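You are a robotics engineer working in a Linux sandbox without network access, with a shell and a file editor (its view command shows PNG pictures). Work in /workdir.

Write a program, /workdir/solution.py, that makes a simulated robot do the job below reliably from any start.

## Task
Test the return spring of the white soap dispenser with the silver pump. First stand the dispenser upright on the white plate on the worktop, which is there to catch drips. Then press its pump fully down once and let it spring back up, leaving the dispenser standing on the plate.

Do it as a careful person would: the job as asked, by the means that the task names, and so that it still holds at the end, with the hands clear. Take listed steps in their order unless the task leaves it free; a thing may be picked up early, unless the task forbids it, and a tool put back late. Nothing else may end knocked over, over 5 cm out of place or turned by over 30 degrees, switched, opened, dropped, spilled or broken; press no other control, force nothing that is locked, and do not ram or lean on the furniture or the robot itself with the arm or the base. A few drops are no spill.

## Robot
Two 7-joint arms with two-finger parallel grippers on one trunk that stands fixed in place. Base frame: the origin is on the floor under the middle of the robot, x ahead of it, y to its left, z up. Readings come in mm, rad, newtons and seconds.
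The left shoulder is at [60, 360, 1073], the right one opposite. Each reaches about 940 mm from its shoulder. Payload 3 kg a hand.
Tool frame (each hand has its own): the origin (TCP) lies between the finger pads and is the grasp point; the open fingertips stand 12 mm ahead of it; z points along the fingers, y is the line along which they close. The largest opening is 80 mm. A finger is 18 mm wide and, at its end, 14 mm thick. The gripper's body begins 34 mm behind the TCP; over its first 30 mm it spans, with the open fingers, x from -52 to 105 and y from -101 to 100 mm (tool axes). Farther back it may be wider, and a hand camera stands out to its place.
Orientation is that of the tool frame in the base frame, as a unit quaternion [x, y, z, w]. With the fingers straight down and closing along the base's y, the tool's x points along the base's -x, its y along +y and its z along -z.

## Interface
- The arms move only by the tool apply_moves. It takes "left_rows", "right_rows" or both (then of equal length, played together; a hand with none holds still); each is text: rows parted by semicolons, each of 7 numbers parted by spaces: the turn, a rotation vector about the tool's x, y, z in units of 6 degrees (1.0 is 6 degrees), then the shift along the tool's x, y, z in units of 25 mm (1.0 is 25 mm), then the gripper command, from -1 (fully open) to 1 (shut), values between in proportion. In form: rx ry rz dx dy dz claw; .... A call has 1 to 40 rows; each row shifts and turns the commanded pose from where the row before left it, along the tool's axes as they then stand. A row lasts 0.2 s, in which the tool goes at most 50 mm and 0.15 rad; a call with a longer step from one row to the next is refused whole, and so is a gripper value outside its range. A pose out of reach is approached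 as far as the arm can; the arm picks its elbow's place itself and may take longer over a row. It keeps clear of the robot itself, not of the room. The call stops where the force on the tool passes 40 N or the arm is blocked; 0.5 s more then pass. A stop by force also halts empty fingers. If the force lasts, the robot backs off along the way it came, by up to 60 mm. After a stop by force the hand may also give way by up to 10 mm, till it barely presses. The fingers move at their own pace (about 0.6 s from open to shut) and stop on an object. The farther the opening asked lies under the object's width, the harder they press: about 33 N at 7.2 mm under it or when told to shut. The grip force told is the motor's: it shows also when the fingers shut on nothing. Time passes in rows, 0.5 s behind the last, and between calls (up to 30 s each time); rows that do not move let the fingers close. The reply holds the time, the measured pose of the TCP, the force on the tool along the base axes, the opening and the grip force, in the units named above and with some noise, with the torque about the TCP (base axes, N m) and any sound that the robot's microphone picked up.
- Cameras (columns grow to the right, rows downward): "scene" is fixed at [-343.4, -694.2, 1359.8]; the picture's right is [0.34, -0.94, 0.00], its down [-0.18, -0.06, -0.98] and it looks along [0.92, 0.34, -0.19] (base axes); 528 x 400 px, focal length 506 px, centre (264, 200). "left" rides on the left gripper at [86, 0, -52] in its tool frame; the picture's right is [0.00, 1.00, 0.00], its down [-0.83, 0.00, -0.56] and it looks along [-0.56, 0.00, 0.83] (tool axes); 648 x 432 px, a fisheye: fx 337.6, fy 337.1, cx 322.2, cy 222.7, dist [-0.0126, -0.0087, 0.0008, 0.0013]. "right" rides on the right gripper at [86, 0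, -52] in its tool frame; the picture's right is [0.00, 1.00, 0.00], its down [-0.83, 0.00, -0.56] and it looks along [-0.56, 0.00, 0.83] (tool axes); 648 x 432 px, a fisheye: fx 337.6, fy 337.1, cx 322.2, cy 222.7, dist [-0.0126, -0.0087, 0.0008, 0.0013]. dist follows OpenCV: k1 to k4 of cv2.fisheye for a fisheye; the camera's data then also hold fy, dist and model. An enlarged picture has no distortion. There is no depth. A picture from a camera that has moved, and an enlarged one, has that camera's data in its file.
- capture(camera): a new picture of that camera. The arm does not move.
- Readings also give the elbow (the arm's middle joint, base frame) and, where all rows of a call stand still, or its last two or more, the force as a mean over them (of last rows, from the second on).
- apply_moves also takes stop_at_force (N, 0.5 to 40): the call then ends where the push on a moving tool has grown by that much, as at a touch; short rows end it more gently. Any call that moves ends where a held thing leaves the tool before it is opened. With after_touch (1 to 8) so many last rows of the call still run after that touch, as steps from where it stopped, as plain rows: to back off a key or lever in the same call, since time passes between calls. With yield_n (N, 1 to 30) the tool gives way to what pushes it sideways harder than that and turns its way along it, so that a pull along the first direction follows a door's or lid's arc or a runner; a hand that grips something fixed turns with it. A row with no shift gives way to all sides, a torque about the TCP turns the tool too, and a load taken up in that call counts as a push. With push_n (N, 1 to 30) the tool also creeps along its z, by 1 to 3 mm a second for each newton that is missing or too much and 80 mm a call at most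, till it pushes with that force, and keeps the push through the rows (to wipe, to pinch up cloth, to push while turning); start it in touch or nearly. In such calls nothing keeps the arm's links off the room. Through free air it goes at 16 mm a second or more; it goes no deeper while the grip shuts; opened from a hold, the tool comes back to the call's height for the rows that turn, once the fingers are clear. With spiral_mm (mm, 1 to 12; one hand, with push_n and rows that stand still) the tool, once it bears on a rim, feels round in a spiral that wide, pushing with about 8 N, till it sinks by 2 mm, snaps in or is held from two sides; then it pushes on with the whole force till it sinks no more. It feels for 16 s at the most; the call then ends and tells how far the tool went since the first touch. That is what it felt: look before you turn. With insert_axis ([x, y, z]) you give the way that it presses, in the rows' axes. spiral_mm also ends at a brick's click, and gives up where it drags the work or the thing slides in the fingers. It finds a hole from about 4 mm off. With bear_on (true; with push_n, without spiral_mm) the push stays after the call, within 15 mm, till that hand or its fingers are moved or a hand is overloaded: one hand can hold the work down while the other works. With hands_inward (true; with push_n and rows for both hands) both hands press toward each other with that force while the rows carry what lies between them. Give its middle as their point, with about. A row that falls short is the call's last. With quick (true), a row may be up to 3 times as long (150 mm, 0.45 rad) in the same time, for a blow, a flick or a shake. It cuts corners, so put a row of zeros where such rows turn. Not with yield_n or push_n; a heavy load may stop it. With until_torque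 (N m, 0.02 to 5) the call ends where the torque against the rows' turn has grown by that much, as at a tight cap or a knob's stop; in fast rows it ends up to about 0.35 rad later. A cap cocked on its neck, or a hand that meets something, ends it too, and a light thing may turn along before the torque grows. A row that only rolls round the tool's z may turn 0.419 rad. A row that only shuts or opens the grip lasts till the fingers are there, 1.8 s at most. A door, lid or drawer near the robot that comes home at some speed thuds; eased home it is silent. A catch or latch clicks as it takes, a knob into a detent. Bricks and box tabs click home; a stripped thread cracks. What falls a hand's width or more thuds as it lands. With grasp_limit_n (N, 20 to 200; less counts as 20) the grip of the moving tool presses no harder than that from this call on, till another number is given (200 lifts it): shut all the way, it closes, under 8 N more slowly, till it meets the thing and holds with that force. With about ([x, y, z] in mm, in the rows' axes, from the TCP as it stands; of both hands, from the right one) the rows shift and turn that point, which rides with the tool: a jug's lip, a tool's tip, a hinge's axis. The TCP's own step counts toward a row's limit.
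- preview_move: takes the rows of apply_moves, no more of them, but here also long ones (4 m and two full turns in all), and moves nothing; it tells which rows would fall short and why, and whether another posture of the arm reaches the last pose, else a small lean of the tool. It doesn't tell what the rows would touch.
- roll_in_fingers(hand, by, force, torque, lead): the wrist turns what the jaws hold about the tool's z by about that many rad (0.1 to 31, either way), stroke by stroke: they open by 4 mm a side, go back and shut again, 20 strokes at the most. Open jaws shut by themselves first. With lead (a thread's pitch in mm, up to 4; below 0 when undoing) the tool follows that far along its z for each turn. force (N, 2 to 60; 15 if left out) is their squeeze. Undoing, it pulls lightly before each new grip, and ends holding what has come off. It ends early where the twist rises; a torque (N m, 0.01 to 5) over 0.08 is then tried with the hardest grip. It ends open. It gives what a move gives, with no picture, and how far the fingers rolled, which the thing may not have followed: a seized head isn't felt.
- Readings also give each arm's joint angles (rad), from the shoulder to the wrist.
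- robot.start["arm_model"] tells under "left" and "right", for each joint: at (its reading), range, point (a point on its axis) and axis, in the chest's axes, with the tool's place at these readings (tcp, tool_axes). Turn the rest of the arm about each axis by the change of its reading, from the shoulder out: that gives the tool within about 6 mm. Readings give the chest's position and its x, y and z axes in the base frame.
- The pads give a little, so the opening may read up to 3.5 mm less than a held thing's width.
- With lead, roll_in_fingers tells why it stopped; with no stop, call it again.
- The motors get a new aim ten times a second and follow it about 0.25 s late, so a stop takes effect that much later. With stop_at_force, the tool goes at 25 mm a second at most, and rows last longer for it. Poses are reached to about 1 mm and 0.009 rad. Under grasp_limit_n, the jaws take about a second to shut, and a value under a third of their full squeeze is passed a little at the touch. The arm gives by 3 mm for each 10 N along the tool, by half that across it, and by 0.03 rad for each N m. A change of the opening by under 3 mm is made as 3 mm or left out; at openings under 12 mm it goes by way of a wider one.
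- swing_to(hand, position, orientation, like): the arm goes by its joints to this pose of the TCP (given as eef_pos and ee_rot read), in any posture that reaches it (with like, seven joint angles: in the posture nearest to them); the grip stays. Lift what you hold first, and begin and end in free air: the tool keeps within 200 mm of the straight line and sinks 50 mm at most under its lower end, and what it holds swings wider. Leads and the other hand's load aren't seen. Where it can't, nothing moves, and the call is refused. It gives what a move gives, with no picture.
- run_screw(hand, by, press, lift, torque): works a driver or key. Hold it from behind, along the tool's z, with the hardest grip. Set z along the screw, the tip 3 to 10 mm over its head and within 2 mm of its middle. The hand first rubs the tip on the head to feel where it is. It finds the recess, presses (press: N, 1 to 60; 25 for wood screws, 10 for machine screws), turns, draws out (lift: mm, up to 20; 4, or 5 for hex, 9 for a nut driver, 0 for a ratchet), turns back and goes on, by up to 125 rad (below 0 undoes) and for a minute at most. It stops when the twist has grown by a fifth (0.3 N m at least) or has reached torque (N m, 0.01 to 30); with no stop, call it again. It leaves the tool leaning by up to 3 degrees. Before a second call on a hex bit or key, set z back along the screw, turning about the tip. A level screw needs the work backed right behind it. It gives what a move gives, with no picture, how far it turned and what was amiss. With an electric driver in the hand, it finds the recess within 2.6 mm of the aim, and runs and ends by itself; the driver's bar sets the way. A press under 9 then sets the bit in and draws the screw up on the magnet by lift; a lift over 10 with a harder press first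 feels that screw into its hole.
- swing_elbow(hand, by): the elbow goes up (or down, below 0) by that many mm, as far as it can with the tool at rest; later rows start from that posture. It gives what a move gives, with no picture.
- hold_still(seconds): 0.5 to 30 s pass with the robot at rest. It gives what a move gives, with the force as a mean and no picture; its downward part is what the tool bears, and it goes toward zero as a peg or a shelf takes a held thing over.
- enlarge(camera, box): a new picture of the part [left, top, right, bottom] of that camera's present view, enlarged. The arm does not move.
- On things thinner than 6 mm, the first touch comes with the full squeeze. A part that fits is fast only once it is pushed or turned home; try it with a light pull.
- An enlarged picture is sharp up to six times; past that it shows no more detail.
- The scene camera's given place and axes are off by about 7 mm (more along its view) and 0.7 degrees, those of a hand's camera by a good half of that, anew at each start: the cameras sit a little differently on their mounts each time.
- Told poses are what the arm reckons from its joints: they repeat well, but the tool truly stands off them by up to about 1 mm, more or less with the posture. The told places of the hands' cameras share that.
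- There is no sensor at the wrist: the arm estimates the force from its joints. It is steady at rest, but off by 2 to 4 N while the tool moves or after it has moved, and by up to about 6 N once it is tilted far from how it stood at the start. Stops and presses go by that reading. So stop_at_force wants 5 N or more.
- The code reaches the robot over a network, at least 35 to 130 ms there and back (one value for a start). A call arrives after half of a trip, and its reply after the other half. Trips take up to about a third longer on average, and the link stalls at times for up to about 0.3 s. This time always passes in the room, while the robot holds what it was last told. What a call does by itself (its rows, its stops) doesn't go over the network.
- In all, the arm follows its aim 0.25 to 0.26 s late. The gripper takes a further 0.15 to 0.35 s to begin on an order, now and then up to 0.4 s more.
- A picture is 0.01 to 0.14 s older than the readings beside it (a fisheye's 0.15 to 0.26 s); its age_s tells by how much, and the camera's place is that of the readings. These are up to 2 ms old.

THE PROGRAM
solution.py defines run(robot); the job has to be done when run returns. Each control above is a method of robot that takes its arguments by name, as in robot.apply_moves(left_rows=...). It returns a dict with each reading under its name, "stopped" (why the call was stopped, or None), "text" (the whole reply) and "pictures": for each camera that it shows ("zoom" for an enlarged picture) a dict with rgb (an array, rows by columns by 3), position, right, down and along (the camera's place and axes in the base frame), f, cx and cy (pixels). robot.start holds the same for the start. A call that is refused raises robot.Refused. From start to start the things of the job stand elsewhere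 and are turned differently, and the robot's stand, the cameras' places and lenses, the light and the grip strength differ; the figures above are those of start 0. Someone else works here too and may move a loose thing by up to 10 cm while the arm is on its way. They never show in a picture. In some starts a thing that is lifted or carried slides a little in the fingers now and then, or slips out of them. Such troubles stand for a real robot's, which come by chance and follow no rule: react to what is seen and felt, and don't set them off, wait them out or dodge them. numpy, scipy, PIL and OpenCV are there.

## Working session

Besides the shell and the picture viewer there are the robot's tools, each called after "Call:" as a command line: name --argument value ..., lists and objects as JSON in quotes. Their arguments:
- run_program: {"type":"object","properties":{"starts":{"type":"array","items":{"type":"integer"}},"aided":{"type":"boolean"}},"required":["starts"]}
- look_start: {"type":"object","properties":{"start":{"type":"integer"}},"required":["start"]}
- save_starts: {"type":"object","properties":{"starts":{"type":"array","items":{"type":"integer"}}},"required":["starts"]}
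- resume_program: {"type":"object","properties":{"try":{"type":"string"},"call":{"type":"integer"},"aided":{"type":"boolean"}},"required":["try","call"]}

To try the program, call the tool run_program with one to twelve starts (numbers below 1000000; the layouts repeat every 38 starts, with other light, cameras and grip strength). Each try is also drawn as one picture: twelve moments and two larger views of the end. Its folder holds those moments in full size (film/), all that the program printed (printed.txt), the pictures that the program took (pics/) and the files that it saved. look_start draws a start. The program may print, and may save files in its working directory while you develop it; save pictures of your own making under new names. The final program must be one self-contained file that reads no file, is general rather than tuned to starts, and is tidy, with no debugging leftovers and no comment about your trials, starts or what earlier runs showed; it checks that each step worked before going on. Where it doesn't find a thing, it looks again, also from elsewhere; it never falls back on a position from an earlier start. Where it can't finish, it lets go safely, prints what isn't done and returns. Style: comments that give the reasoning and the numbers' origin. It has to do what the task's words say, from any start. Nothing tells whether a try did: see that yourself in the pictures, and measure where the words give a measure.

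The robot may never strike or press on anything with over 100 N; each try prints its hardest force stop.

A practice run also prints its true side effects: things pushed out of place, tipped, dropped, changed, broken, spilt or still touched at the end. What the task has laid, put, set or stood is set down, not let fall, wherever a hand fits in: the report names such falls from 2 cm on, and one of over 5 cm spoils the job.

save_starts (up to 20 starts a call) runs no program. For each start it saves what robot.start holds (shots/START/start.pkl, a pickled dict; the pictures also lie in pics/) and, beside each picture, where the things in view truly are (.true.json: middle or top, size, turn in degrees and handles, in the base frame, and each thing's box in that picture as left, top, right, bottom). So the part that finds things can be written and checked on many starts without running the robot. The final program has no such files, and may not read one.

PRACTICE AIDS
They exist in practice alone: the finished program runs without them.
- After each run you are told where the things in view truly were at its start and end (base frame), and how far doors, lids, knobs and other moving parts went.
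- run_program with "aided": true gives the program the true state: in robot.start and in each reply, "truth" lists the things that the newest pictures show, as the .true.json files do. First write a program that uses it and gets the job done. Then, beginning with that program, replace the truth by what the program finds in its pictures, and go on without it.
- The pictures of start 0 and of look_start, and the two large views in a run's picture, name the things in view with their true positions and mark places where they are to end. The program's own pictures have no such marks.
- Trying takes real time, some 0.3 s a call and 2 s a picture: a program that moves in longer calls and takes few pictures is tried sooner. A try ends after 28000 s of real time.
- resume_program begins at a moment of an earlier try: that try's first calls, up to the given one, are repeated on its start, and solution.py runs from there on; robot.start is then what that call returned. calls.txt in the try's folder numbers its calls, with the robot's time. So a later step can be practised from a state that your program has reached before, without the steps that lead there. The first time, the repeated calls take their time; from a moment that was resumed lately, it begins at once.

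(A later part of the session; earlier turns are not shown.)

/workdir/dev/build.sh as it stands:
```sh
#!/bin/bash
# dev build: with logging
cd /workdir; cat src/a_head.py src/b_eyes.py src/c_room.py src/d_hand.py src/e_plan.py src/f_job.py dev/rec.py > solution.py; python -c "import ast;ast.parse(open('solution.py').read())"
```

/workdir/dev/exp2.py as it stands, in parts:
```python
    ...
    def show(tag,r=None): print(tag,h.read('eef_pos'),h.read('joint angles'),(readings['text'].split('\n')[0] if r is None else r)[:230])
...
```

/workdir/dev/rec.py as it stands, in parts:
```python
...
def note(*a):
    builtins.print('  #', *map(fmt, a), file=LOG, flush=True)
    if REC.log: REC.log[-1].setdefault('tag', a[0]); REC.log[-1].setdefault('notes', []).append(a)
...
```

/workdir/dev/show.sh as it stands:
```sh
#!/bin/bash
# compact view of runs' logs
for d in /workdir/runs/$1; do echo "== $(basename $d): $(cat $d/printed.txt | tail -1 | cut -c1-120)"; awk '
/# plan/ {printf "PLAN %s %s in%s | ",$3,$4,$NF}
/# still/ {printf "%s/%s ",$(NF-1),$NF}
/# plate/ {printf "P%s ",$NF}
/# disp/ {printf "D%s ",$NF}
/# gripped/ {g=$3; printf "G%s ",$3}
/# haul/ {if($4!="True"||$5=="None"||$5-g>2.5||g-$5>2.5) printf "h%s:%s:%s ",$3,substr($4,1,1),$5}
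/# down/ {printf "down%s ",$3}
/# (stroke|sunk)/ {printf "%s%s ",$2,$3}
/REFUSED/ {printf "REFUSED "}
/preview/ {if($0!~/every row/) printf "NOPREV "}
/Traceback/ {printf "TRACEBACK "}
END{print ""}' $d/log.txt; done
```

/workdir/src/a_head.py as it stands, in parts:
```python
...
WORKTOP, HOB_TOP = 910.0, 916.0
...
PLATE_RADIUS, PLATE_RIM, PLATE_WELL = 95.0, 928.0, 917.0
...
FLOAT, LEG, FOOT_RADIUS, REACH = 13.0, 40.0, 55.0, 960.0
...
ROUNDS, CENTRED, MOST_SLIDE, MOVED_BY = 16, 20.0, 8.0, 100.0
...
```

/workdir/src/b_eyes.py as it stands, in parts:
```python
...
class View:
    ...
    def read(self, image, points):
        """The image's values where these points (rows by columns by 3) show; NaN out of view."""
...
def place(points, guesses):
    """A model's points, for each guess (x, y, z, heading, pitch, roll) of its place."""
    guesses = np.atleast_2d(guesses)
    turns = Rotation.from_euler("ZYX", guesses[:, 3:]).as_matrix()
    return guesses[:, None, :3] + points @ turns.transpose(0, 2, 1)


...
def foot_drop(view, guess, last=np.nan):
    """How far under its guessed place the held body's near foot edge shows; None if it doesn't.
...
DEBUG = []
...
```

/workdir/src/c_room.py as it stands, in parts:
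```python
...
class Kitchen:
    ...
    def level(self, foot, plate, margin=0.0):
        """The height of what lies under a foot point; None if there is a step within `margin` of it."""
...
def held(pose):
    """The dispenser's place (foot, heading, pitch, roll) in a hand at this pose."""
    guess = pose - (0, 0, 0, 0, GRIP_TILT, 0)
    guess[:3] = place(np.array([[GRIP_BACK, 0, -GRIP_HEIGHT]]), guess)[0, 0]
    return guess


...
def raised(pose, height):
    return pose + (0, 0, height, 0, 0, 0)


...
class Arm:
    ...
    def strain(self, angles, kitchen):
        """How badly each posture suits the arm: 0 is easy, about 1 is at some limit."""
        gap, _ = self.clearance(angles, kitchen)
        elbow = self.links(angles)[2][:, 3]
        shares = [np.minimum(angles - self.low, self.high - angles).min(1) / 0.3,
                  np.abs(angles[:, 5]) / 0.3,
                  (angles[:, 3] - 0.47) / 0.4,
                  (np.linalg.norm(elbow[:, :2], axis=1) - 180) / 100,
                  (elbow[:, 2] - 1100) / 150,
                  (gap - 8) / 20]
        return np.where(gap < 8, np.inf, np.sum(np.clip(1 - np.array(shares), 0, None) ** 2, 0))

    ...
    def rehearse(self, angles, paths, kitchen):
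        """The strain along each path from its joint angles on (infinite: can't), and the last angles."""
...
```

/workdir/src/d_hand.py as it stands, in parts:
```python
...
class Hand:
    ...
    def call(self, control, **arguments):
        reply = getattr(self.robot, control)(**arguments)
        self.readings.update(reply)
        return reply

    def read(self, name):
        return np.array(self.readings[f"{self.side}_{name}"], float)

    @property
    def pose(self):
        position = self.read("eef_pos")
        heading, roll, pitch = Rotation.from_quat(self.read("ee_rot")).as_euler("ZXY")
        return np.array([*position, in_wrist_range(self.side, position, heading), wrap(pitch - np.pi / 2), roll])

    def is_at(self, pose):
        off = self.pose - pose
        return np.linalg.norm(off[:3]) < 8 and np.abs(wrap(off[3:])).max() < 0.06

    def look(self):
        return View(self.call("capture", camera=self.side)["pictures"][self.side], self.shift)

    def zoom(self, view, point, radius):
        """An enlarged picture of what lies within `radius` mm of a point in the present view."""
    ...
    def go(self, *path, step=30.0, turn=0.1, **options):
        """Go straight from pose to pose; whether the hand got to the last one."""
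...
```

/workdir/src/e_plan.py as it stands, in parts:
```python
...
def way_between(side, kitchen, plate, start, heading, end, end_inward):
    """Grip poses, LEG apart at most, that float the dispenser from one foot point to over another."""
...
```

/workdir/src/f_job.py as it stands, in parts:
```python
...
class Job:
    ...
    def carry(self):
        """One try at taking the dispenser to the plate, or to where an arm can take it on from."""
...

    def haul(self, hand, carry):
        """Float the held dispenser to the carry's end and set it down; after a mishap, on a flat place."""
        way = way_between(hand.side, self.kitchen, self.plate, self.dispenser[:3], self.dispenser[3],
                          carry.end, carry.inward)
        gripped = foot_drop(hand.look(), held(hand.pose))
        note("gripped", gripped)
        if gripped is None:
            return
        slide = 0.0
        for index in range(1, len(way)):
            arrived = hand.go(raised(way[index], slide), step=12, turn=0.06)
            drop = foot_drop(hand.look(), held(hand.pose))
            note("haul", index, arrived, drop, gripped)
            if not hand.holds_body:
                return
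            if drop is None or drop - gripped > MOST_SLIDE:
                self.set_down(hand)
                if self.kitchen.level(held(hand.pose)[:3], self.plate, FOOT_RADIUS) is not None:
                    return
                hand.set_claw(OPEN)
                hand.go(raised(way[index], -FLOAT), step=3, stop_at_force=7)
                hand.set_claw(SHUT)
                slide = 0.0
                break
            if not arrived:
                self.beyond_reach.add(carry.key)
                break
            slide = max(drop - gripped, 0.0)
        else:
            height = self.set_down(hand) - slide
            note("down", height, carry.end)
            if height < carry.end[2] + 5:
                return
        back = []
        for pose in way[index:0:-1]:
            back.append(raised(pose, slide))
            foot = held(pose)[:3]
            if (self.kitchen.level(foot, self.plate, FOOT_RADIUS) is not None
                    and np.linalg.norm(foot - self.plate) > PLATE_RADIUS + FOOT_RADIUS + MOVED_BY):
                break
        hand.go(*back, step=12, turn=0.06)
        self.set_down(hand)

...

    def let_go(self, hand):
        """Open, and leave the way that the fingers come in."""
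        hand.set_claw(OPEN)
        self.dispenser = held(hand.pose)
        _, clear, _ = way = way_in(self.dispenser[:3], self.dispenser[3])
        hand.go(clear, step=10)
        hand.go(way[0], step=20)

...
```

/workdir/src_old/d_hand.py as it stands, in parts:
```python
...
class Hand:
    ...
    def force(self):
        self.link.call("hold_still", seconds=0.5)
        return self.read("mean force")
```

```bash
cd /workdir && cat src/b_eyes.py
```

```text
# ---------------------------------------------------------------- pictures

class View:
    """A picture with its camera. `shift` is the mount's error, in the camera's own axes."""

    def __init__(self, picture, shift=(0.0, 0.0, 0.0)):
        self.rgb = np.asarray(picture["rgb"], np.float32)
        self.axes = np.array([picture["right"], picture["down"], picture["along"]], float)
        self.position = np.asarray(picture["position"], float) + np.asarray(shift) @ self.axes
        self.focal = np.array([picture["f"], picture.get("fy", picture["f"])], float)
        self.centre = np.array([picture["cx"], picture["cy"]], float)
        self.dist = picture["dist"] if picture.get("model") == "fisheye" else None
        self.size = np.array(self.rgb.shape[1::-1])
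        # In logarithms a contrast is the same in any light; the 10 calms the grain of dark parts.
        self.log = np.log(cv2.GaussianBlur(self.rgb, (0, 0), 1.0) + 10)
        self.grey = self.log.mean(2)

    def project(self, points):
        p = (np.asarray(points, float) - self.position) @ self.axes.T
        if self.dist is None:
            return p[..., :2] / np.maximum(p[..., 2:], 1e-3) * self.focal + self.centre
        r = np.hypot(p[..., 0], p[..., 1]) + 1e-9
        angle = np.arctan2(r, p[..., 2])
        bent = angle * np.polyval([*self.dist[::-1], 1.0], angle ** 2)
        return p[..., :2] * (bent / r)[..., None] * self.focal + self.centre

    def read(self, image, points):
        """The image's values where these points (rows by columns by 3) show; NaN out of view."""
        pixels = self.project(points)
        values = cv2.remap(image, pixels.clip(-1e4, 1e4).astype(np.float32), None, cv2.INTER_LINEAR)
        seen = np.all((pixels > 2) & (pixels < self.size - 3), axis=-1)
        if self.dist is not None:  # the fisheye's corners are black from 1 rad on
            seen &= np.linalg.norm((pixels - self.centre) / self.focal, axis=-1) < 1.0
        values[~seen] = np.nan
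        return values

    @cached_property
    def edges(self):
        """The gradient's square (xx, xy, yy), scaled so that a faint edge counts like a hard one."""
        gx, gy = (cv2.Scharr(self.log, -1, *order) for order in ((1, 0), (0, 1)))
        square = np.stack([(gx * gx).sum(2), (gx * gy).sum(2), (gy * gy).sum(2)], -1)
        power = square[..., 0] + square[..., 2]
        power += 10 * np.percentile(power, 30)
        return square / np.sqrt(power * cv2.dilate(power, np.ones((21, 21))))[..., None]

    def edge_score(self, points, tangents):
        """How well edges run along each outline: the mean over its points, from -1 to 1."""
        xx, xy, yy = np.moveaxis(self.read(self.edges, points), -1, 0)
        tx, ty = np.moveaxis(self.project(points + tangents) - self.project(points), -1, 0)
        across = ((xx - yy) * (ty * ty - tx * tx) - 4 * xy * tx * ty) / (tx * tx + ty * ty + 1e-9)
        return np.nan_to_num(across).mean(-1)

    def whiteness(self, kitchen):
        """1 where the picture is white, 0 on the beige worktop and on dark things."""
        tint = cv2.GaussianBlur(self.log[..., 2] - self.log[..., 0], (0, 0), 1.5)
        bare = kitchen.to_base([[(u, v * side, WORKTOP) for u in range(-80, 280, 15)
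                                 for v in range(310, 650, 15) for side in (1, -1)]])
        beige, light = (np.nanmedian(self.read(image, bare)) for image in (tint, self.grey))
        return np.clip((tint - beige) / 0.08, 0, 1).astype(np.float32) * (self.grey > light - 0.6)


def place(points, guesses):
    """A model's points, for each guess (x, y, z, heading, pitch, roll) of its place."""
    guesses = np.atleast_2d(guesses)
    turns = Rotation.from_euler("ZYX", guesses[:, 3:]).as_matrix()
    return guesses[:, None, :3] + points @ turns.transpose(0, 2, 1)


def grid(spans, counts):
    """Offsets spread evenly over +-spans."""
    lines = [np.linspace(-s, s, n) if s else [0.0] for s, n in zip(spans, np.broadcast_to(counts, len(spans)))]
    return np.stack(np.meshgrid(*lines), -1).reshape(-1, len(spans))


def mount_shift(picture):
    """How far a hand's camera sits off its told place, from where the open fingers show."""
    view = View({**picture, "position": CAMERA_PLACE, **CAMERA_AXES})
    share = np.linspace(0.1, 0.9, 12)[:, None]
    border, to_white = [], []
    for side in (1, -1):
        corner = np.array([7.6, 50 * side, -4.1])
        border += [corner + share * (0, 0, 15), corner + share * (-18, 0, 0)]
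        to_white += [(0, side, 0)] * 12 + [(0, 0, -1)] * 12
    border, to_white = np.vstack(border), np.array(to_white)
    best = np.zeros(3)
    for spans, count, reach in (((15, 15, 26), 25, 1.2), ((1.5, 1.5, 2.5), 9, 0.5), ((0.5, 0.5, 0.7), 7, 0.3)):
        shifts = best + grid(spans, count)
        points = border - (shifts @ view.axes)[:, None]
        step = view.read(view.grey, points + reach * to_white) - view.read(view.grey, points - reach * to_white)
        lines = np.nan_to_num(step).clip(-1, 1).reshape(len(shifts), 4, -1).mean(2)
        best = shifts[np.argmax(lines.mean(1) + lines.min(1))]
    return best


def find_kitchen(views):
    """The kitchen's frame, from the black hob in its light worktop; None if it isn't seen."""
    along = np.linspace(-0.47, 0.47, 30) * HOB_WIDTH
    deep = np.linspace(15, 280, 12)
    edge = np.array([(0, v, HOB_TOP) for v in along]
                    + [(u, s * HOB_WIDTH / 2, HOB_TOP) for s in (1, -1) for u in deep])
    out = np.array([(-1, 0, 0)] * 30 + [(0, s, 0) for s in (1, -1) for _ in deep], float)
    lights = [np.clip(np.exp(v.grey - np.percentile(v.grey, 85)), 0.27, 0.63) / 0.36 for v in views]

    def contrast(guesses, reach):
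        outer, inner = place(edge + reach * out, guesses), place(edge - reach * out, guesses)
        return np.mean([np.nan_to_num(view.read(light, outer) - view.read(light, inner)).mean(1)
                        for view, light in zip(views, lights)], 0)

    best = np.array([600.0, 0, 0, 0, 0, 0])
    for x, y, turn, counts, reach in ((350, 600, 1.2, (15, 25, 1, 21, 1, 1), 40), (50, 50, 0.12, 7, 15),
                                      (16, 16, 0.04, 9, 4), (4, 4, 0.01, 5, 2)):
        guesses = best + grid((x, y, 0, turn, 0, 0), counts)
        best = guesses[np.argmax(contrast(guesses, reach))]
    return Kitchen(best[:2], best[3]) if contrast(best, 12)[0] > 0.5 else None


def body_rods():
    """The body's twelve rounded edges: ends, radius, and the two faces that each lies between."""
    core = np.diag([BODY_HALF, BODY_HALF, BODY_HEIGHT / 2]) - BODY_ROUND * np.eye(3)
    for along, a, b in (core, np.roll(core, 1, 0), np.roll(core, 2, 0)):
        for faces in product((a, -a), (b, -b)):
            middle = BODY_HEIGHT / 2 * UP + sum(faces)
            yield middle - along, middle + along, BODY_ROUND, faces


BODY = list(body_rods())
NECK = [((0, 0, 112), (0, 0, 126), 13, ()), ((0, 0, 129), (0, 0, 151), 3.4, ()), ((0, 0, 153), (0, 0, 165), 11, ())]
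SPOUT = [((14, 0, 159), (58, 0, 158), 3, ())]


def outline(rods, guess, view):
    """Points and tangents, in the model's own frame, where the lines of sight graze its rods."""
    eye = Rotation.from_euler("ZYX", guess[3:]).inv().apply(view.position - guess[:3])
    points, tangents = [], []
    for start, end, radius, faces in rods:
        length = np.linalg.norm(np.subtract(end, start))
        along = np.subtract(end, start) / length
        across = np.cross(along, eye - start)
        distance = np.linalg.norm(across)
        cos = min(radius / distance, 1.0)
        for side in (1, -1):
            normal = (cos * np.cross(across, along) + side * np.sqrt(1 - cos ** 2) * across) / distance
            if all(normal @ face >= 0 for face in faces):
                count = int(length / 4)
                points += list(np.linspace(start, end, count) + radius * normal)
                tangents += [along] * count
    return np.array(points), np.array(tangents)


def outline_score(view, rods, guesses):
    """Edge scores for guesses that lie close enough together to share one outline."""
    guesses = np.atleast_2d(guesses)
    points, tangents = outline(rods, guesses.mean(0), view)
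    placed = place(points, guesses)
    return view.edge_score(placed, place(points + tangents, guesses) - placed)


def best_outline(view, rods, batches):
    """The best guess in several batches of them, and its edge score."""
    scores = [outline_score(view, rods, batch) for batch in batches]
    best = np.argmax(np.concatenate(scores))
    return np.concatenate(batches)[best], np.concatenate(scores)[best]


def fit_standing(view, guess, reach, turn):
    """The upright dispenser's place within `reach` mm and `turn` rad of a guess, and its edge score."""
    for reach, turn, step in ((reach, turn, 1.6), (1.5, min(turn, 0.04), 0.5)):
        shifts = grid((reach, reach, 0, 0, 0, 0), int(2 * reach / step) + 1)
        turns = grid((0, 0, 0, turn, 0, 0), int(2 * turn * BODY_HALF / step) + 1)
        guess, score = best_outline(view, BODY + NECK, [guess + t + shifts for t in turns])
    return guess, score


def still_there(view, guess, turn):
    """The dispenser's place near a guess; None if it doesn't show there, or shows better where it may have been moved."""
    found, score = fit_standing(view, guess, 8, turn)
    tile = grid((8, 8, 0, 0, 0, 0), 9)
    others = [found + shift + tile for shift in grid((108, 108, 0, 0, 0, 0), 13)
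              if 20 < np.linalg.norm(shift) < MOVED_BY + 15
              and np.linalg.norm(found[:3] + shift[:3] + 55 * UP - view.position) > 110]
    rival = best_outline(view, BODY + NECK, others)[1]
    note("still", found, score, rival)
    return found if score > max(STILL_SEEN, rival) else None


def ring(radius, height, count=24):
    angles = np.linspace(0, 2 * np.pi, count, endpoint=False)
    return np.stack([radius * np.cos(angles), radius * np.sin(angles), np.full(count, height)], -1)


def white_spots(view, kitchen, inner, outer):
    """The worktop's likeliest places for a white thing: `inner` points on it, `outer` ones beside it.

    The points' x runs toward the camera.
    """
    white = view.whiteness(kitchen)
    spots = kitchen.to_base(grid((210, 780, 0), (53, 196, 1)) + (120, -120, WORKTOP))
    toward = view.position - spots
    guesses = np.column_stack([spots, np.arctan2(toward[:, 1], toward[:, 0]), np.zeros((len(spots), 2))])
    scores = (np.nan_to_num(view.read(white, place(inner, guesses))).mean(1)
              - np.nan_to_num(view.read(white, place(outer, guesses)), nan=0.5).mean(1))
    for _ in range(4):
        best = np.argmax(scores)
        if scores[best] < 0.25:
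            return
        yield spots[best]
        scores[np.linalg.norm(spots - spots[best], axis=1) < 25] = 0


def spout_scores(view, guess):
    """For each of the four faces, how plainly a shiny rod stands out over it."""
    rod = np.linspace((22, 0, 159), (56, 0, 158), 12)
    scores = []
    for quarter in range(4):
        points = place(rod, guess + (0, 0, 0, quarter * np.pi / 2, 0, 0))[0]
        across = np.cross(points[-1] - points[0], points[0] - view.position)
        profile = view.read(view.grey, points + np.arange(-8, 9)[:, None, None] * across / np.linalg.norm(across))
        best = 0
        for middle in range(5, 12):
            flanks = profile[[middle - 5, middle + 5]]
            core = profile[middle - 3:middle + 4]
            out = np.maximum(core.max(0) - flanks.max(0), 0) + np.maximum(flanks.min(0) - core.min(0), 0)
            best = max(best, np.percentile(np.nan_to_num(out), 20))
        scores.append(best)
    return np.array(scores)


def fit_plate(view, guess, reach):
    """The middle of the plate's well within `reach` of a guess, and its edge score."""
    out = ring(1, 0, 120)
    toward = (view.position - guess) * (1, 1, 0)
    rim = PLATE_RADIUS * out + np.outer(PLATE_RIM - PLATE_WELL - 3 * (out @ toward / np.linalg.norm(toward)).clip(0), UP)
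    guess = np.array([guess[0], guess[1], PLATE_WELL])
    for reach, step in ((reach, 2.2), (2.2, 0.7)):
        middles = guess + grid((reach, reach, 0), int(2 * reach / step) + 1)
        scores = view.edge_score(middles[:, None] + rim, np.cross(UP, out))
        guess = middles[np.argmax(scores)]
    return guess, scores.max()


def foot_drop(view, guess, last=np.nan):
    """How far under its guessed place the held body's near foot edge shows; None if it doesn't.

    It leaves the picture at a drop of about 15 mm. An edge of the room, such as the plate's rim, may
    show more sharply just beyond it, so an edge where the foot was `last` seen goes first.
    """
    drops = np.arange(-8, 20, 0.25)
    edge = place(np.linspace((-33.5, -24, 2.2), (-33.5, 24, 2.2), 48), guess)
    profile = view.read(view.log, edge - drops[:, None, None] * UP).reshape(len(drops), 6, 8, 3).mean(2)
    steps = np.nan_to_num(np.median(np.linalg.norm(profile[4:] - profile[:-4], axis=-1), axis=1))
    DEBUG[:] = steps, drops[2:-2]
    for candidates in (steps * (np.abs(drops[2:-2] - last) < 1.6), steps):
        if candidates.max() > SHARP:
            return drops[2 + np.argmax(candidates)]
    return None


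DEBUG = []


def head_sunk(view, guess):
    """How far under its top the pump's head shows, in mm."""
    depths = np.arange(-2, STROKE + 1)
    guesses = guess + grid((1.5, 1.5, 0, 0, 0, 0), 5)
    scores = [outline_score(view, NECK[2:], guesses - (0, 0, depth, 0, 0, 0)).max() for depth in depths]
    return depths[np.argmax(scores)]
```

```bash
cd /workdir && cat runs/01[23]_*/log.txt | grep -v '#' | grep -v preview | sed -E 's/.*pump [^ ]+ //' | sed -E 's/[0-9]+(\.[0-9]+)?/N/g' | sort | uniq -c | sort -rn | head -20; grep -n -B3 -A22 'haul.*False' runs/013_start78/log.txt | cut -c1-250 | head -50; cat dev/cov.py dev/cov2.py
```

```text
   1770  
     12 stopped in row N (left hand): the force on the tool changed by as much as was asked; the commanded pose now lies on the row's line, as far along as the tool got 
     10 stopped in row N (right hand): the force on the tool changed by as much as was asked; the commanded pose now lies on the row's line, as far along as the tool got 
107-  # haul 22 True 1.25 1.00
108-69 apply 80.4 l [345.0, 656.1, 1021.5] F [-1.7, -2.5, -7.4] gap 72.2 | D [347.0, 673.0, 999.0] 172.0 0 P [206.0, 774.0] pump -0.0  
109-70 captu 80.4 l [345.0, 656.1, 1021.5] F [-1.7, -2.5, -7.4] gap 72.2 | D [347.0, 673.0, 999.0] 172.0 0 P [206.0, 774.0] pump -0.0  
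110:  # haul 23 False 1.50 1.00
111-71 apply 81.3 l [345.1, 656.1, 1021.5] F [-1.8, -2.4, -7.5] gap 72.2 | D [347.0, 673.0, 999.0] 172.0 0 P [206.0, 774.0] pump -0.0  
112-72 apply 84.5 l [345.1, 656.1, 1021.5] F [-1.8, -2.5, -7.2] gap 72.2 | D [347.0, 673.0, 999.0] 172.0 0 P [206.0, 774.0] pump -0.0  
113-73 apply 86.6 l [345.1, 656.1, 1021.5] F [-2.5, -0.8, -1.1] gap 79.9 | D [344.0, 669.0, 974.0] 173.0 0 P [206.0, 774.0] pump -0.0  
114-74 apply 87.4 l [345.1, 656.1, 1021.5] F [-2.5, -0.6, -1.3] gap 79.9 | D [344.0, 669.0, 974.0] 173.0 0 P [206.0, 774.0] pump -0.0  
115-75 apply 90.0 l [335.3, 588.0, 1150.8] F [-1.6, 0.5, -2.0] gap 79.9 | D [344.0, 669.0, 974.0] 173.0 0 P [206.0, 774.0] pump -0.0  
116-76 swing 92.2 l [363.1, 334.5, 1395.4] F [-0.5, 2.8, -2.0] gap 79.9 | D [344.0, 669.0, 974.0] 173.0 0 P [206.0, 774.0] pump -0.0  
117-77 swing 96.5 l [365.6, 377.0, 1363.7] F [-2.2, -0.5, -2.2] gap 79.9 | D [344.0, 669.0, 974.0] 173.0 0 P [206.0, 774.0] pump -0.0  
118-78 swing 99.6 l [124.1, 672.8, 1230.3] F [-3.5, -0.8, -1.8] gap 79.9 | D [344.0, 669.0, 974.0] 173.0 0 P [206.0, 774.0] pump -0.0  
119-79 captu 99.6 l [124.1, 672.8, 1230.3] F [-3.5, -0.8, -1.8] gap 79.9 | D [344.0, 669.0, 974.0] 173.0 0 P [206.0, 774.0] pump -0.0  
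120-  # plate [207.5, 773.89, 917.0] 0.68
121-80 swing 105.2 l [231.8, 613.4, 1230.3] F [-2.2, 0.2, -1.0] gap 79.9 | D [344.0, 669.0, 974.0] 173.0 0 P [206.0, 774.0] pump -0.0  
122-81 captu 105.2 l [231.8, 613.4, 1230.3] F [-2.2, 0.2, -1.0] gap 79.9 | D [344.0, 669.0, 974.0] 173.0 0 P [206.0, 774.0] pump -0.0  
123-  # disp [346.4, 668.2, 910.0, -6.9, 0.0, 0.0] 0.50
124-82 enlar 105.2 l [231.8, 613.4, 1230.3] F [-2.2, 0.2, -1.0] gap 79.9 | D [344.0, 669.0, 974.0] 173.0 0 P [206.0, 774.0] pump -0.0  
125-  # disp [346.4, 669.3, 910.0, -6.8, 0.0, 0.0] 0.52
126-83 swing 107.2 l [230.8, 609.4, 1230.3] F [-1.4, -0.4, -2.2] gap 79.9 | D [344.0, 669.0, 974.0] 173.0 0 P [206.0, 774.0] pump -0.0  
127-84 captu 107.2 l [230.8, 609.4, 1230.3] F [-1.4, -0.4, -2.2] gap 79.9 | D [344.0, 669.0, 974.0] 173.0 0 P [206.0, 774.0] pump -0.0  
128-85 enlar 107.2 l [230.8, 609.4, 1230.3] F [-1.4, -0.4, -2.2] gap 79.9 | D [344.0, 669.0, 974.0] 173.0 0 P [206.0, 774.0] pump -0.0  
129-  # still [346.4, 669.8, 910.0, -7.3, 0.0, 0.0] 0.53 0.16
130-  # spout [0.08, 1.9, 0.01, 0.07]
131-  # plan left 1.57 [207.5, 773.89, 917.0] 20.00
132-86 swing 112.3 l [261.3, 680.3, 1125.5] F [-0.5, 0.7, -0.6] gap 79.9 | D [344.0, 669.0, 974.0] 173.0 0 P [206.0, 774.0] pump -0.0  
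exec(open('/workdir/dev/data.py').read()); exec(open('/workdir/src/e_plan.py').read())
from geo import load
L=pickle.load(open('/workdir/dev/lay.pkl','rb')); st,_=load(0); ARM={s:Arm(s,st) for s in SHOULDER}
def desc(c): 
    f=lambda p:int(np.degrees(INWARD[c.side]*(p[3]-bearing(c.side,p))))
    return f'{c.side[0]} {f(c.way[0])}>{f(c.way[-1])} {"direct" if c.end[2]==917 else "relay"} {c.cost:.1f}'
if __name__=='__main__':
    for n,o,a,D,P in L:
        K=Kitchen(o,a); t=time.time(); p=plans(list(ARM.values()),K,np.r_[P,917],D[:3],D[3]); print(n,desc(p[0]) if p else None,len(p),'%.0fs'%(time.time()-t),end='; ',flush=True)
import sys
__name__='x'
exec(open('/workdir/dev/cov.py').read())
rng=np.random.default_rng(int(sys.argv[1])); bad=[]; costs=[]
for n,o,a,D,P in L:
    K=Kitchen(o,a)
    for k in range(2):
        while True:
            d=D[:3]+rng.uniform(50,100)*unit(rng.uniform(0,7)); u,v,_=K.from_base(d)
            if u>-55 and v<-335 and u<240: break
        p=plans(list(ARM.values()),K,np.r_[P,917],d,D[3])
        c=p[0].cost if p else 99; costs.append(c)
        if c>5: print(n,round(np.degrees(a)),K.from_base(d).round(),d.round(),'dist',round(np.linalg.norm(d-SHOULDER['right'])),'spout in',round(np.degrees(wrap(D[3]-bearing('right',d)))),desc(p[0]) if p else None,flush=True)
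print(np.percentile(costs,[25,50,75,90]).round(1))
```

```bash
cd /workdir && python - <<'EOF'
import re
s=open('src/f_job.py').read()
a=s.index("    def haul(self"); b=s.index("    def let_go(self")
new='''    def haul(self, hand, carry):
        """Float the held dispenser to the carry's end and set it down; after a mishap, on a flat place."""
        way = way_between(hand.side, self.kitchen, self.plate, self.dispenser[:3], self.dispenser[3],
                          carry.end, carry.inward)[1:]
        gripped = foot_drop(hand.look(), held(hand.pose))
        note("gripped", gripped)
        if gripped is None:
            return
        slide = 0.0
        for index in range(len(way)):
            back, onward = way[:index][::-1], way[index:]
            arrived, slide = self.leg(hand, onward, gripped, slide)
            if not hand.holds_body:
                return
            if slide > MOST_SLIDE:
                nearest = min(back, onward, key=lambda poses: [*map(self.over_flat, poses), True].index(True))
                return self.put_aside(hand, [] if self.over_flat(hand.pose) else nearest, slide)
            if not arrived:
                self.beyond_reach.add(carry.key)
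                return self.put_aside(hand, back, slide)
        if self.set_down(hand, slide) > 5:
            self.put_aside(hand, way[::-1], slide, PLATE_RADIUS + FOOT_RADIUS + MOVED_BY)

    def leg(self, hand, onward, gripped, slide):
        """Carry to the next pose; whether the hand got there, and how far the body has slid down by now."""
        strain, _ = hand.arm.rehearse([hand.read("joint angles")], [[hand.pose, *onward[:3]]], self.kitchen)
        for _ in range(4 if np.isfinite(strain[0]) else 0):
            arrived = hand.go(raised(onward[0], slide), step=5, turn=0.03, stop_at_force=6)
            guess = held(hand.pose)
            drop = foot_drop(hand.look(), guess, gripped)
            note("haul", len(onward), arrived, drop, gripped)
            slide = guess[2] - self.kitchen.level(guess[:3], self.plate) if drop is None else max(drop - gripped, 0.0)
            if arrived or drop is None or slide > MOST_SLIDE:
                return arrived, slide
        note("stuck", strain[0])
        return False, slide

    def over_flat(self, pose, off_plate=0.0):
        foot = held(pose)[:3]
        return (self.kitchen.level(foot, self.plate, FOOT_RADIUS) is not None
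                and np.linalg.norm(foot - self.plate) >= off_plate)

    def put_aside(self, hand, poses, slide, off_plate=0.0):
        """Follow these poses to the first flat place, and set the dispenser down there."""
        note("aside", len(poses), slide)
        for pose in poses:
            hand.go(raised(hand.pose, max(pose[2] + slide - hand.pose[2], 0)), step=12)
            hand.go(raised(pose, slide), step=12, turn=0.06)
            if self.over_flat(pose, off_plate) and np.isfinite(self.set_down(hand, slide)):
                return
        self.set_down(hand, slide)

    def set_down(self, hand, slide=0.0):
        """Lower the dispenser till it bears; how much too high that was (infinite if it didn't bear)."""
        foot = held(hand.pose)[:3]
        expected = hand.pose[2] + self.kitchen.level(foot, self.plate) + slide - foot[2]
        lowest = raised(hand.pose, WORKTOP - 6 - foot[2])
        for _ in range(3):
            hand.go(lowest, step=3, stop_at_force=7)
            if hand.pose[2] < expected + 4:
                break
        note("down", hand.pose[2] - expected, hand.touched)
        return hand.pose[2] - expected if hand.touched else np.inf

'''
s=s[:a]+new+s[b:]
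open('src/f_job.py','w').write(s)
s=open('src/d_hand.py').read()
s=s.replace('''    @property
    def holds_body''','''    @property
    def touched(self):
        """Whether the last call was stopped by a force."""
        return "force" in (self.readings["stopped"] or "")

    @property
    def holds_body''')
open('src/d_hand.py','w').write(s)
s=open('src/c_room.py').read()
s=s.replace('''        shares = [np.minimum(angles - self.low, self.high - angles).min(1) / 0.3,''','''        to_stop = np.minimum(angles - self.low, self.high - angles).min(1)
        shares = [to_stop / 0.3,''')
s=s.replace("np.where(gap < 8, np.inf,","np.where((gap < 8) | (to_stop < 0.04), np.inf,")
open('src/c_room.py','w').write(s)
s=open('src/b_eyes.py').read()
s=s.replace("    DEBUG[:] = steps, drops[2:-2]\n","").replace("DEBUG = []\n\n\n","")
open('src/b_eyes.py','w').write(s)
s=open('dev/show.sh').read()
s=s.replace('/# down/ {printf "down%s ",$3}','/# down/ {printf "down%s%s ",$3,($4=="True"?"":"!")}\n/# aside/ {printf "ASIDE%s,%s ",$3,$4}\n/# stuck/ {printf "STUCK%s ",$3}')
open('dev/show.sh','w').write(s)
EOF
dev/build.sh; cd dev; OMP_NUM_THREADS=1 python cov.py
```

```text
shot0 r -68>-15 direct 1.0 2 0s; shot1 r 13>20 direct 0.7 3 0s; shot2 l -7>-41 direct 2.4 38 1s; shot3 r 37>20 relay 3.6 79 5s; shot4 r 16>20 direct 0.5 4 0s; shot5 l -39>-66 relay 5.7 37 3s; shot6 r 41>20 direct 0.4 4 0s; shot7 r 56>20 direct 0.7 3 0s; shot8 r 53>45 direct 0.4 4 0s; shot9 l -11>-66 relay 6.3 35 3s; shot10 l -53>-67 direct 2.1 59 3s; shot11 r -44>-15 relay 4.8 70 5s; shot12 l -8>-41 direct 2.2 31 0s; shot13 r 76>20 relay 4.6 26 1s; shot14 r -50>-40 direct 0.7 4 0s; shot15 r 81>20 direct 0.3 4 0s; shot16 r 25>20 direct 0.5 8 0s; shot17 r 39>20 direct 0.4 6 0s; shot18 r -81>-40 relay 3.2 54 3s; shot19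 r 98>45 direct 0.5 12 0s; shot20 l 0>20 relay 5.4 45 4s; shot21 r 101>45 direct 0.4 4 0s; shot22 r 18>46 relay 3.5 45 3s; shot23 r 57>20 direct 0.4 4 0s; shot24 r 90>20 direct 0.3 4 0s; shot25 r -61>-40 relay 3.6 11 1s; shot26 r 102>45 direct 0.3 8 0s; shot27 r 71>20 direct 0.3 5 0s; 
```

Call:
run_program --starts '[48,78,40,41,43,47]' --aided true

```text
start 48: the program ran to its end; ended at 51 s after 29 calls; force stops 0; side effects: none; picture: runs/015_start48/film.png
truly, at the start (base frame, mm): soap dispenser middle [904.0, 158.0, 974.0], turned 39.0 degrees; side plate middle [170.0, 729.0, 919.0], turned -44.0 degrees; soap pump middle [912.0, 148.0, 1067.0], slid to -0.0 (shut 0.0, open 13.0); hob minus key middle [628.0, 235.0, 916.0], slid to -0.0 (shut 0.0, open 2.0); hob plus key middle [656.0, 206.0, 916.0], slid to -0.0 (shut 0.0, open 2.0); back right ring key middle [571.0, 291.0, 916.0], slid to -0.0 (shut 0.0, open 2.0); hob power key middle [699.0, 164.0, 916.0], slid to -0.0 (shut 0.0, open 2.0); back left ring key middle [536.0, 327.0, 916.0], slid to -0.0 (shut 0.0, open 2.0); front left ring key middle [465.0, 397.0, 916.0], slid to -0.0 (shut 0.0, open 2.0)
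truly, at the end (base frame, mm): soap dispenser middle [957.0, 120.0, 974.0], turned 39.0 degrees; side plate middle [170.0, 729.0, 919.0], turned -44.0 degrees; soap pump middle [965.0, 110.0, 1067.0], slid to -0.0 (shut 0.0, open 13.0); front left ring key middle [465.0, 397.0, 916.0], slid to -0.0 (shut 0.0, open 2.0); front right ring key middle [501.0, 362.0, 916.0], slid to -0.0 (shut 0.0, open 2.0); back left ring key middle [536.0, 327.0, 916.0], slid to -0.0 (shut 0.0, open 2.0); back right ring key middle [571.0, 291.0, 916.0], slid to -0.0 (shut 0.0, open 2.0)
truly, parts that move: soap pump slides from 0 (shut) to 13 (open) mm: -0 at the start, -0 to -0 on the way, -0 at the end; hob minus key slides from 0 (shut) to 2 (open) mm: -0 at the start, -0 to -0 on the way, -0 at the end; hob plus key slides from 0 (shut) to 2 (open) mm: -0 at the start, -0 to -0 on the way, -0 at the end; back right ring key slides from 0 (shut) to 2 (open) mm: -0 at the start, -0 to -0 on the way, -0 at the end; hob power key slides from 0 (shut) to 2 (open) mm: -0 at the start, -0 to -0 on the way, -0 at the end; back left ring key slides from 0 (shut) to 2 (open) mm: -0 at the start, -0 to -0 on the way, -0 at the end; front left ring key slides from 0 (shut) to 2 (open) mm: -0 at the start, -0 to -0 on the way, -0 at the end; kettle lid turns from 0 (shut) to 80 (open) degrees: -0 at the start, -0 to -0 on the way, -0 at the end
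Not done: standing the dispenser on the plate and pressing the pump: no arm can take the dispenser where it stands.

start 78: the program ran to its end; ended at 193 s after 126 calls; force stops 0; side effects: none; picture: runs/015_start78/film.png
truly, at the start (base frame, mm): soap dispenser middle [767.0, 47.0, 974.0], turned 73.0 degrees; side plate middle [206.0, 774.0, 919.0], turned 45.0 degrees; soap pump middle [779.0, 44.0, 1067.0], slid to -0.0 (shut 0.0, open 13.0); front left ring key middle [465.0, 468.0, 916.0], slid to -0.0 (shut 0.0, open 2.0); front right ring key middle [501.0, 433.0, 916.0], slid to -0.0 (shut 0.0, open 2.0); back left ring key middle [536.0, 397.0, 916.0], slid to -0.0 (shut 0.0, open 2.0)
truly, at the end (base frame, mm): soap dispenser middle [206.0, 772.0, 981.0], turned -159.0 degrees; side plate middle [207.0, 774.0, 919.0], turned 45.0 degrees; soap pump middle [202.0, 783.0, 1074.0], slid to -0.0 (shut 0.0, open 13.0); front left ring key middle [465.0, 468.0, 916.0], slid to -0.0 (shut 0.0, open 2.0); front right ring key middle [501.0, 433.0, 916.0], slid to -0.0 (shut 0.0, open 2.0); back left ring key middle [536.0, 397.0, 916.0], slid to -0.0 (shut 0.0, open 2.0); back right ring key middle [571.0, 362.0, 916.0], slid to -0.0 (shut 0.0, open 2.0)
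truly, parts that move: soap pump slides from 0 (shut) to 13 (open) mm: -0 at the start, -0 to 13 on the way, -0 at the end; front left ring key slides from 0 (shut) to 2 (open) mm: -0 at the start, -0 to -0 on the way, -0 at the end; front right ring key slides from 0 (shut) to 2 (open) mm: -0 at the start, -0 to -0 on the way, -0 at the end; back left ring key slides from 0 (shut) to 2 (open) mm: -0 at the start, -0 to -0 on the way, -0 at the end; kettle lid turns from 0 (shut) to 80 (open) degrees: -0 at the start, -0 to -0 on the way, -0 at the end; back right ring key slides from 0 (shut) to 2 (open) mm: -0 at the start, -0 to -0 on the way, -0 at the end; hob minus key slides from 0 (shut) to 2 (open) mm: -0 at the start, -0 to -0 on the way, -0 at the end; hob plus key slides from 0 (shut) to 2 (open) mm: -0 at the start, -0 to -0 on the way, -0 at the end
Done: the dispenser stands on the plate; its pump was pressed once and sprang back.

start 40: the program ran to its end; ended at 228 s after 147 calls; force stops 0; side effects: none; picture: runs/015_start40/film.png
truly, at the start (base frame, mm): soap dispenser middle [767.0, 47.0, 974.0], turned 73.0 degrees; side plate middle [206.0, 774.0, 919.0], turned 45.0 degrees; soap pump middle [779.0, 44.0, 1067.0], slid to -0.0 (shut 0.0, open 13.0)
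truly, at the end (base frame, mm): soap dispenser middle [208.0, 770.0, 981.0], turned -136.0 degrees; side plate middle [207.0, 774.0, 919.0], turned 45.0 degrees; soap pump middle [200.0, 779.0, 1074.0], slid to -0.0 (shut 0.0, open 13.0); front left ring key middle [465.0, 468.0, 916.0], slid to -0.0 (shut 0.0, open 2.0); front right ring key middle [501.0, 433.0, 916.0], slid to -0.0 (shut 0.0, open 2.0); back left ring key middle [536.0, 397.0, 916.0], slid to -0.0 (shut 0.0, open 2.0); back right ring key middle [571.0, 362.0, 916.0], slid to -0.0 (shut 0.0, open 2.0)
truly, parts that move: soap pump slides from 0 (shut) to 13 (open) mm: -0 at the start, -0 to 13 on the way, -0 at the end; kettle lid turns from 0 (shut) to 80 (open) degrees: -0 at the start, -0 to -0 on the way, -0 at the end; front left ring key slides from 0 (shut) to 2 (open) mm: -0 at the start, -0 to -0 on the way, -0 at the end; front right ring key slides from 0 (shut) to 2 (open) mm: -0 at the start, -0 to -0 on the way, -0 at the end; back left ring key slides from 0 (shut) to 2 (open) mm: -0 at the start, -0 to -0 on the way, -0 at the end; back right ring key slides from 0 (shut) to 2 (open) mm: -0 at the start, -0 to -0 on the way, -0 at the end; hob minus key slides from 0 (shut) to 2 (open) mm: -0 at the start, -0 to -0 on the way, -0 at the end; hob plus key slides from 0 (shut) to 2 (open) mm: -0 at the start, -0 to -0 on the way, -0 at the end
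Done: the dispenser stands on the plate; its pump was pressed once and sprang back.

start 41: the program ran to its end; ended at 354 s after 233 calls; force stops 0; side effects: none; picture: runs/015_start41/film.png
truly, at the start (base frame, mm): soap dispenser middle [795.0, 2.0, 974.0], turned 153.0 degrees; side plate middle [288.0, 716.0, 919.0], turned -127.0 degrees; soap pump middle [801.0, 13.0, 1067.0], slid to -0.0 (shut 0.0, open 13.0)
truly, at the end (base frame, mm): soap dispenser middle [293.0, 714.0, 981.0], turned -148.0 degrees; side plate middle [289.0, 716.0, 919.0], turned -127.0 degrees; soap pump middle [287.0, 724.0, 1074.0], slid to -0.0 (shut 0.0, open 13.0); front left ring key middle [465.0, 397.0, 916.0], slid to -0.0 (shut 0.0, open 2.0); front right ring key middle [501.0, 362.0, 916.0], slid to -0.0 (shut 0.0, open 2.0); back left ring key middle [536.0, 327.0, 916.0], slid to -0.0 (shut 0.0, open 2.0); back right ring key middle [571.0, 291.0, 916.0], slid to -0.0 (shut 0.0, open 2.0)
truly, parts that move: soap pump slides from 0 (shut) to 13 (open) mm: -0 at the start, -0 to 13 on the way, -0 at the end; kettle lid turns from 0 (shut) to 80 (open) degrees: -0 at the start, -0 to -0 on the way, -0 at the end; front left ring key slides from 0 (shut) to 2 (open) mm: -0 at the start, -0 to -0 on the way, -0 at the end; front right ring key slides from 0 (shut) to 2 (open) mm: -0 at the start, -0 to -0 on the way, -0 at the end; back left ring key slides from 0 (shut) to 2 (open) mm: -0 at the start, -0 to -0 on the way, -0 at the end; back right ring key slides from 0 (shut) to 2 (open) mm: -0 at the start, -0 to -0 on the way, -0 at the end; hob power key slides from 0 (shut) to 2 (open) mm: -0 at the start, -0 to -0 on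 the way, -0 at the end; hob plus key slides from 0 (shut) to 2 (open) mm: -0 at the start, -0 to -0 on the way, -0 at the end
Done: the dispenser stands on the plate; its pump was pressed once and sprang back.

start 43: the program ran to its end; ended at 842 s after 568 calls; force stops 0; side effects: none; picture: runs/015_start43/film.png
truly, at the start (base frame, mm): soap dispenser middle [834.0, -65.0, 974.0], turned 100.0 degrees; side plate middle [166.0, 701.0, 919.0], turned -36.0 degrees; soap pump middle [846.0, -63.0, 1067.0], slid to -0.0 (shut 0.0, open 13.0)
truly, at the end (base frame, mm): soap dispenser middle [782.0, 219.0, 980.0], turned 150.0 degrees; side plate middle [166.0, 701.0, 919.0], turned -36.0 degrees; soap pump middle [788.0, 230.0, 1073.0], slid to -0.0 (shut 0.0, open 13.0); front left ring key middle [465.0, 397.0, 916.0], slid to -0.0 (shut 0.0, open 2.0); front right ring key middle [501.0, 362.0, 916.0], slid to -0.0 (shut 0.0, open 2.0); back left ring key middle [536.0, 327.0, 916.0], slid to -0.0 (shut 0.0, open 2.0); back right ring key middle [571.0, 291.0, 916.0], slid to -0.0 (shut 0.0, open 2.0)
truly, parts that move: soap pump slides from 0 (shut) to 13 (open) mm: -0 at the start, -0 to -0 on the way, -0 at the end; microwave start key slides from 0 (shut) to 2 (open) mm: -0 at the start, -0 to -0 on the way, -0 at the end; microwave stop key slides from 0 (shut) to 2 (open) mm: -0 at the start, -0 to -0 on the way, -0 at the end; kettle lid turns from 0 (shut) to 80 (open) degrees: -0 at the start, -0 to -0 on the way, -0 at the end; front left ring key slides from 0 (shut) to 2 (open) mm: -0 at the start, -0 to -0 on the way, -0 at the end; front right ring key slides from 0 (shut) to 2 (open) mm: -0 at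 the start, -0 to -0 on the way, -0 at the end; back left ring key slides from 0 (shut) to 2 (open) mm: -0 at the start, -0 to -0 on the way, -0 at the end; back right ring key slides from 0 (shut) to 2 (open) mm: -0 at the start, -0 to -0 on the way, -0 at the end
Not done: standing the dispenser on the plate and pressing the pump: 16 rounds were not enough.

start 47: the program ran to its end; ended at 224 s after 152 calls; force stops 0; side effects: none; picture: runs/015_start47/film.png
truly, at the start (base frame, mm): soap dispenser middle [886.0, 46.0, 974.0], turned 80.0 degrees; side plate middle [313.0, 614.0, 919.0], turned -166.0 degrees; soap pump middle [898.0, 44.0, 1067.0], slid to -0.0 (shut 0.0, open 13.0); front left ring key middle [465.0, 397.0, 916.0], slid to -0.0 (shut 0.0, open 2.0); front right ring key middle [501.0, 362.0, 916.0], slid to -0.0 (shut 0.0, open 2.0); back left ring key middle [536.0, 327.0, 916.0], slid to -0.0 (shut 0.0, open 2.0)
truly, at the end (base frame, mm): soap dispenser middle [312.0, 610.0, 981.0], turned -160.0 degrees; side plate middle [313.0, 614.0, 919.0], turned -166.0 degrees; soap pump middle [307.0, 621.0, 1074.0], slid to -0.0 (shut 0.0, open 13.0); front left ring key middle [465.0, 397.0, 916.0], slid to -0.0 (shut 0.0, open 2.0); front right ring key middle [501.0, 362.0, 916.0], slid to -0.0 (shut 0.0, open 2.0); back left ring key middle [536.0, 327.0, 916.0], slid to -0.0 (shut 0.0, open 2.0); back right ring key middle [571.0, 291.0, 916.0], slid to -0.0 (shut 0.0, open 2.0)
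truly, parts that move: soap pump slides from 0 (shut) to 13 (open) mm: -0 at the start, -0 to 13 on the way, -0 at the end; front left ring key slides from 0 (shut) to 2 (open) mm: -0 at the start, -0 to -0 on the way, -0 at the end; front right ring key slides from 0 (shut) to 2 (open) mm: -0 at the start, -0 to -0 on the way, -0 at the end; back left ring key slides from 0 (shut) to 2 (open) mm: -0 at the start, -0 to -0 on the way, -0 at the end; kettle lid turns from 0 (shut) to 80 (open) degrees: -0 at the start, -0 to -0 on the way, -0 at the end; oven function dial turns from 0 (shut) to 180 (open) degrees: 0 at the start, 0 to 0 on the way, 0 at the end; kettle drawer slides from 0 (shut) to 404 (open) mm: 0 at the start, 0 to 0 on the way, 0 at the end; hob power key slides from 0 (shut) to 2 (open) mm: -0 at the start, -0 to -0 on the way, -0 at the end
Done: the dispenser stands on the plate; its pump was pressed once and sprang back.
```

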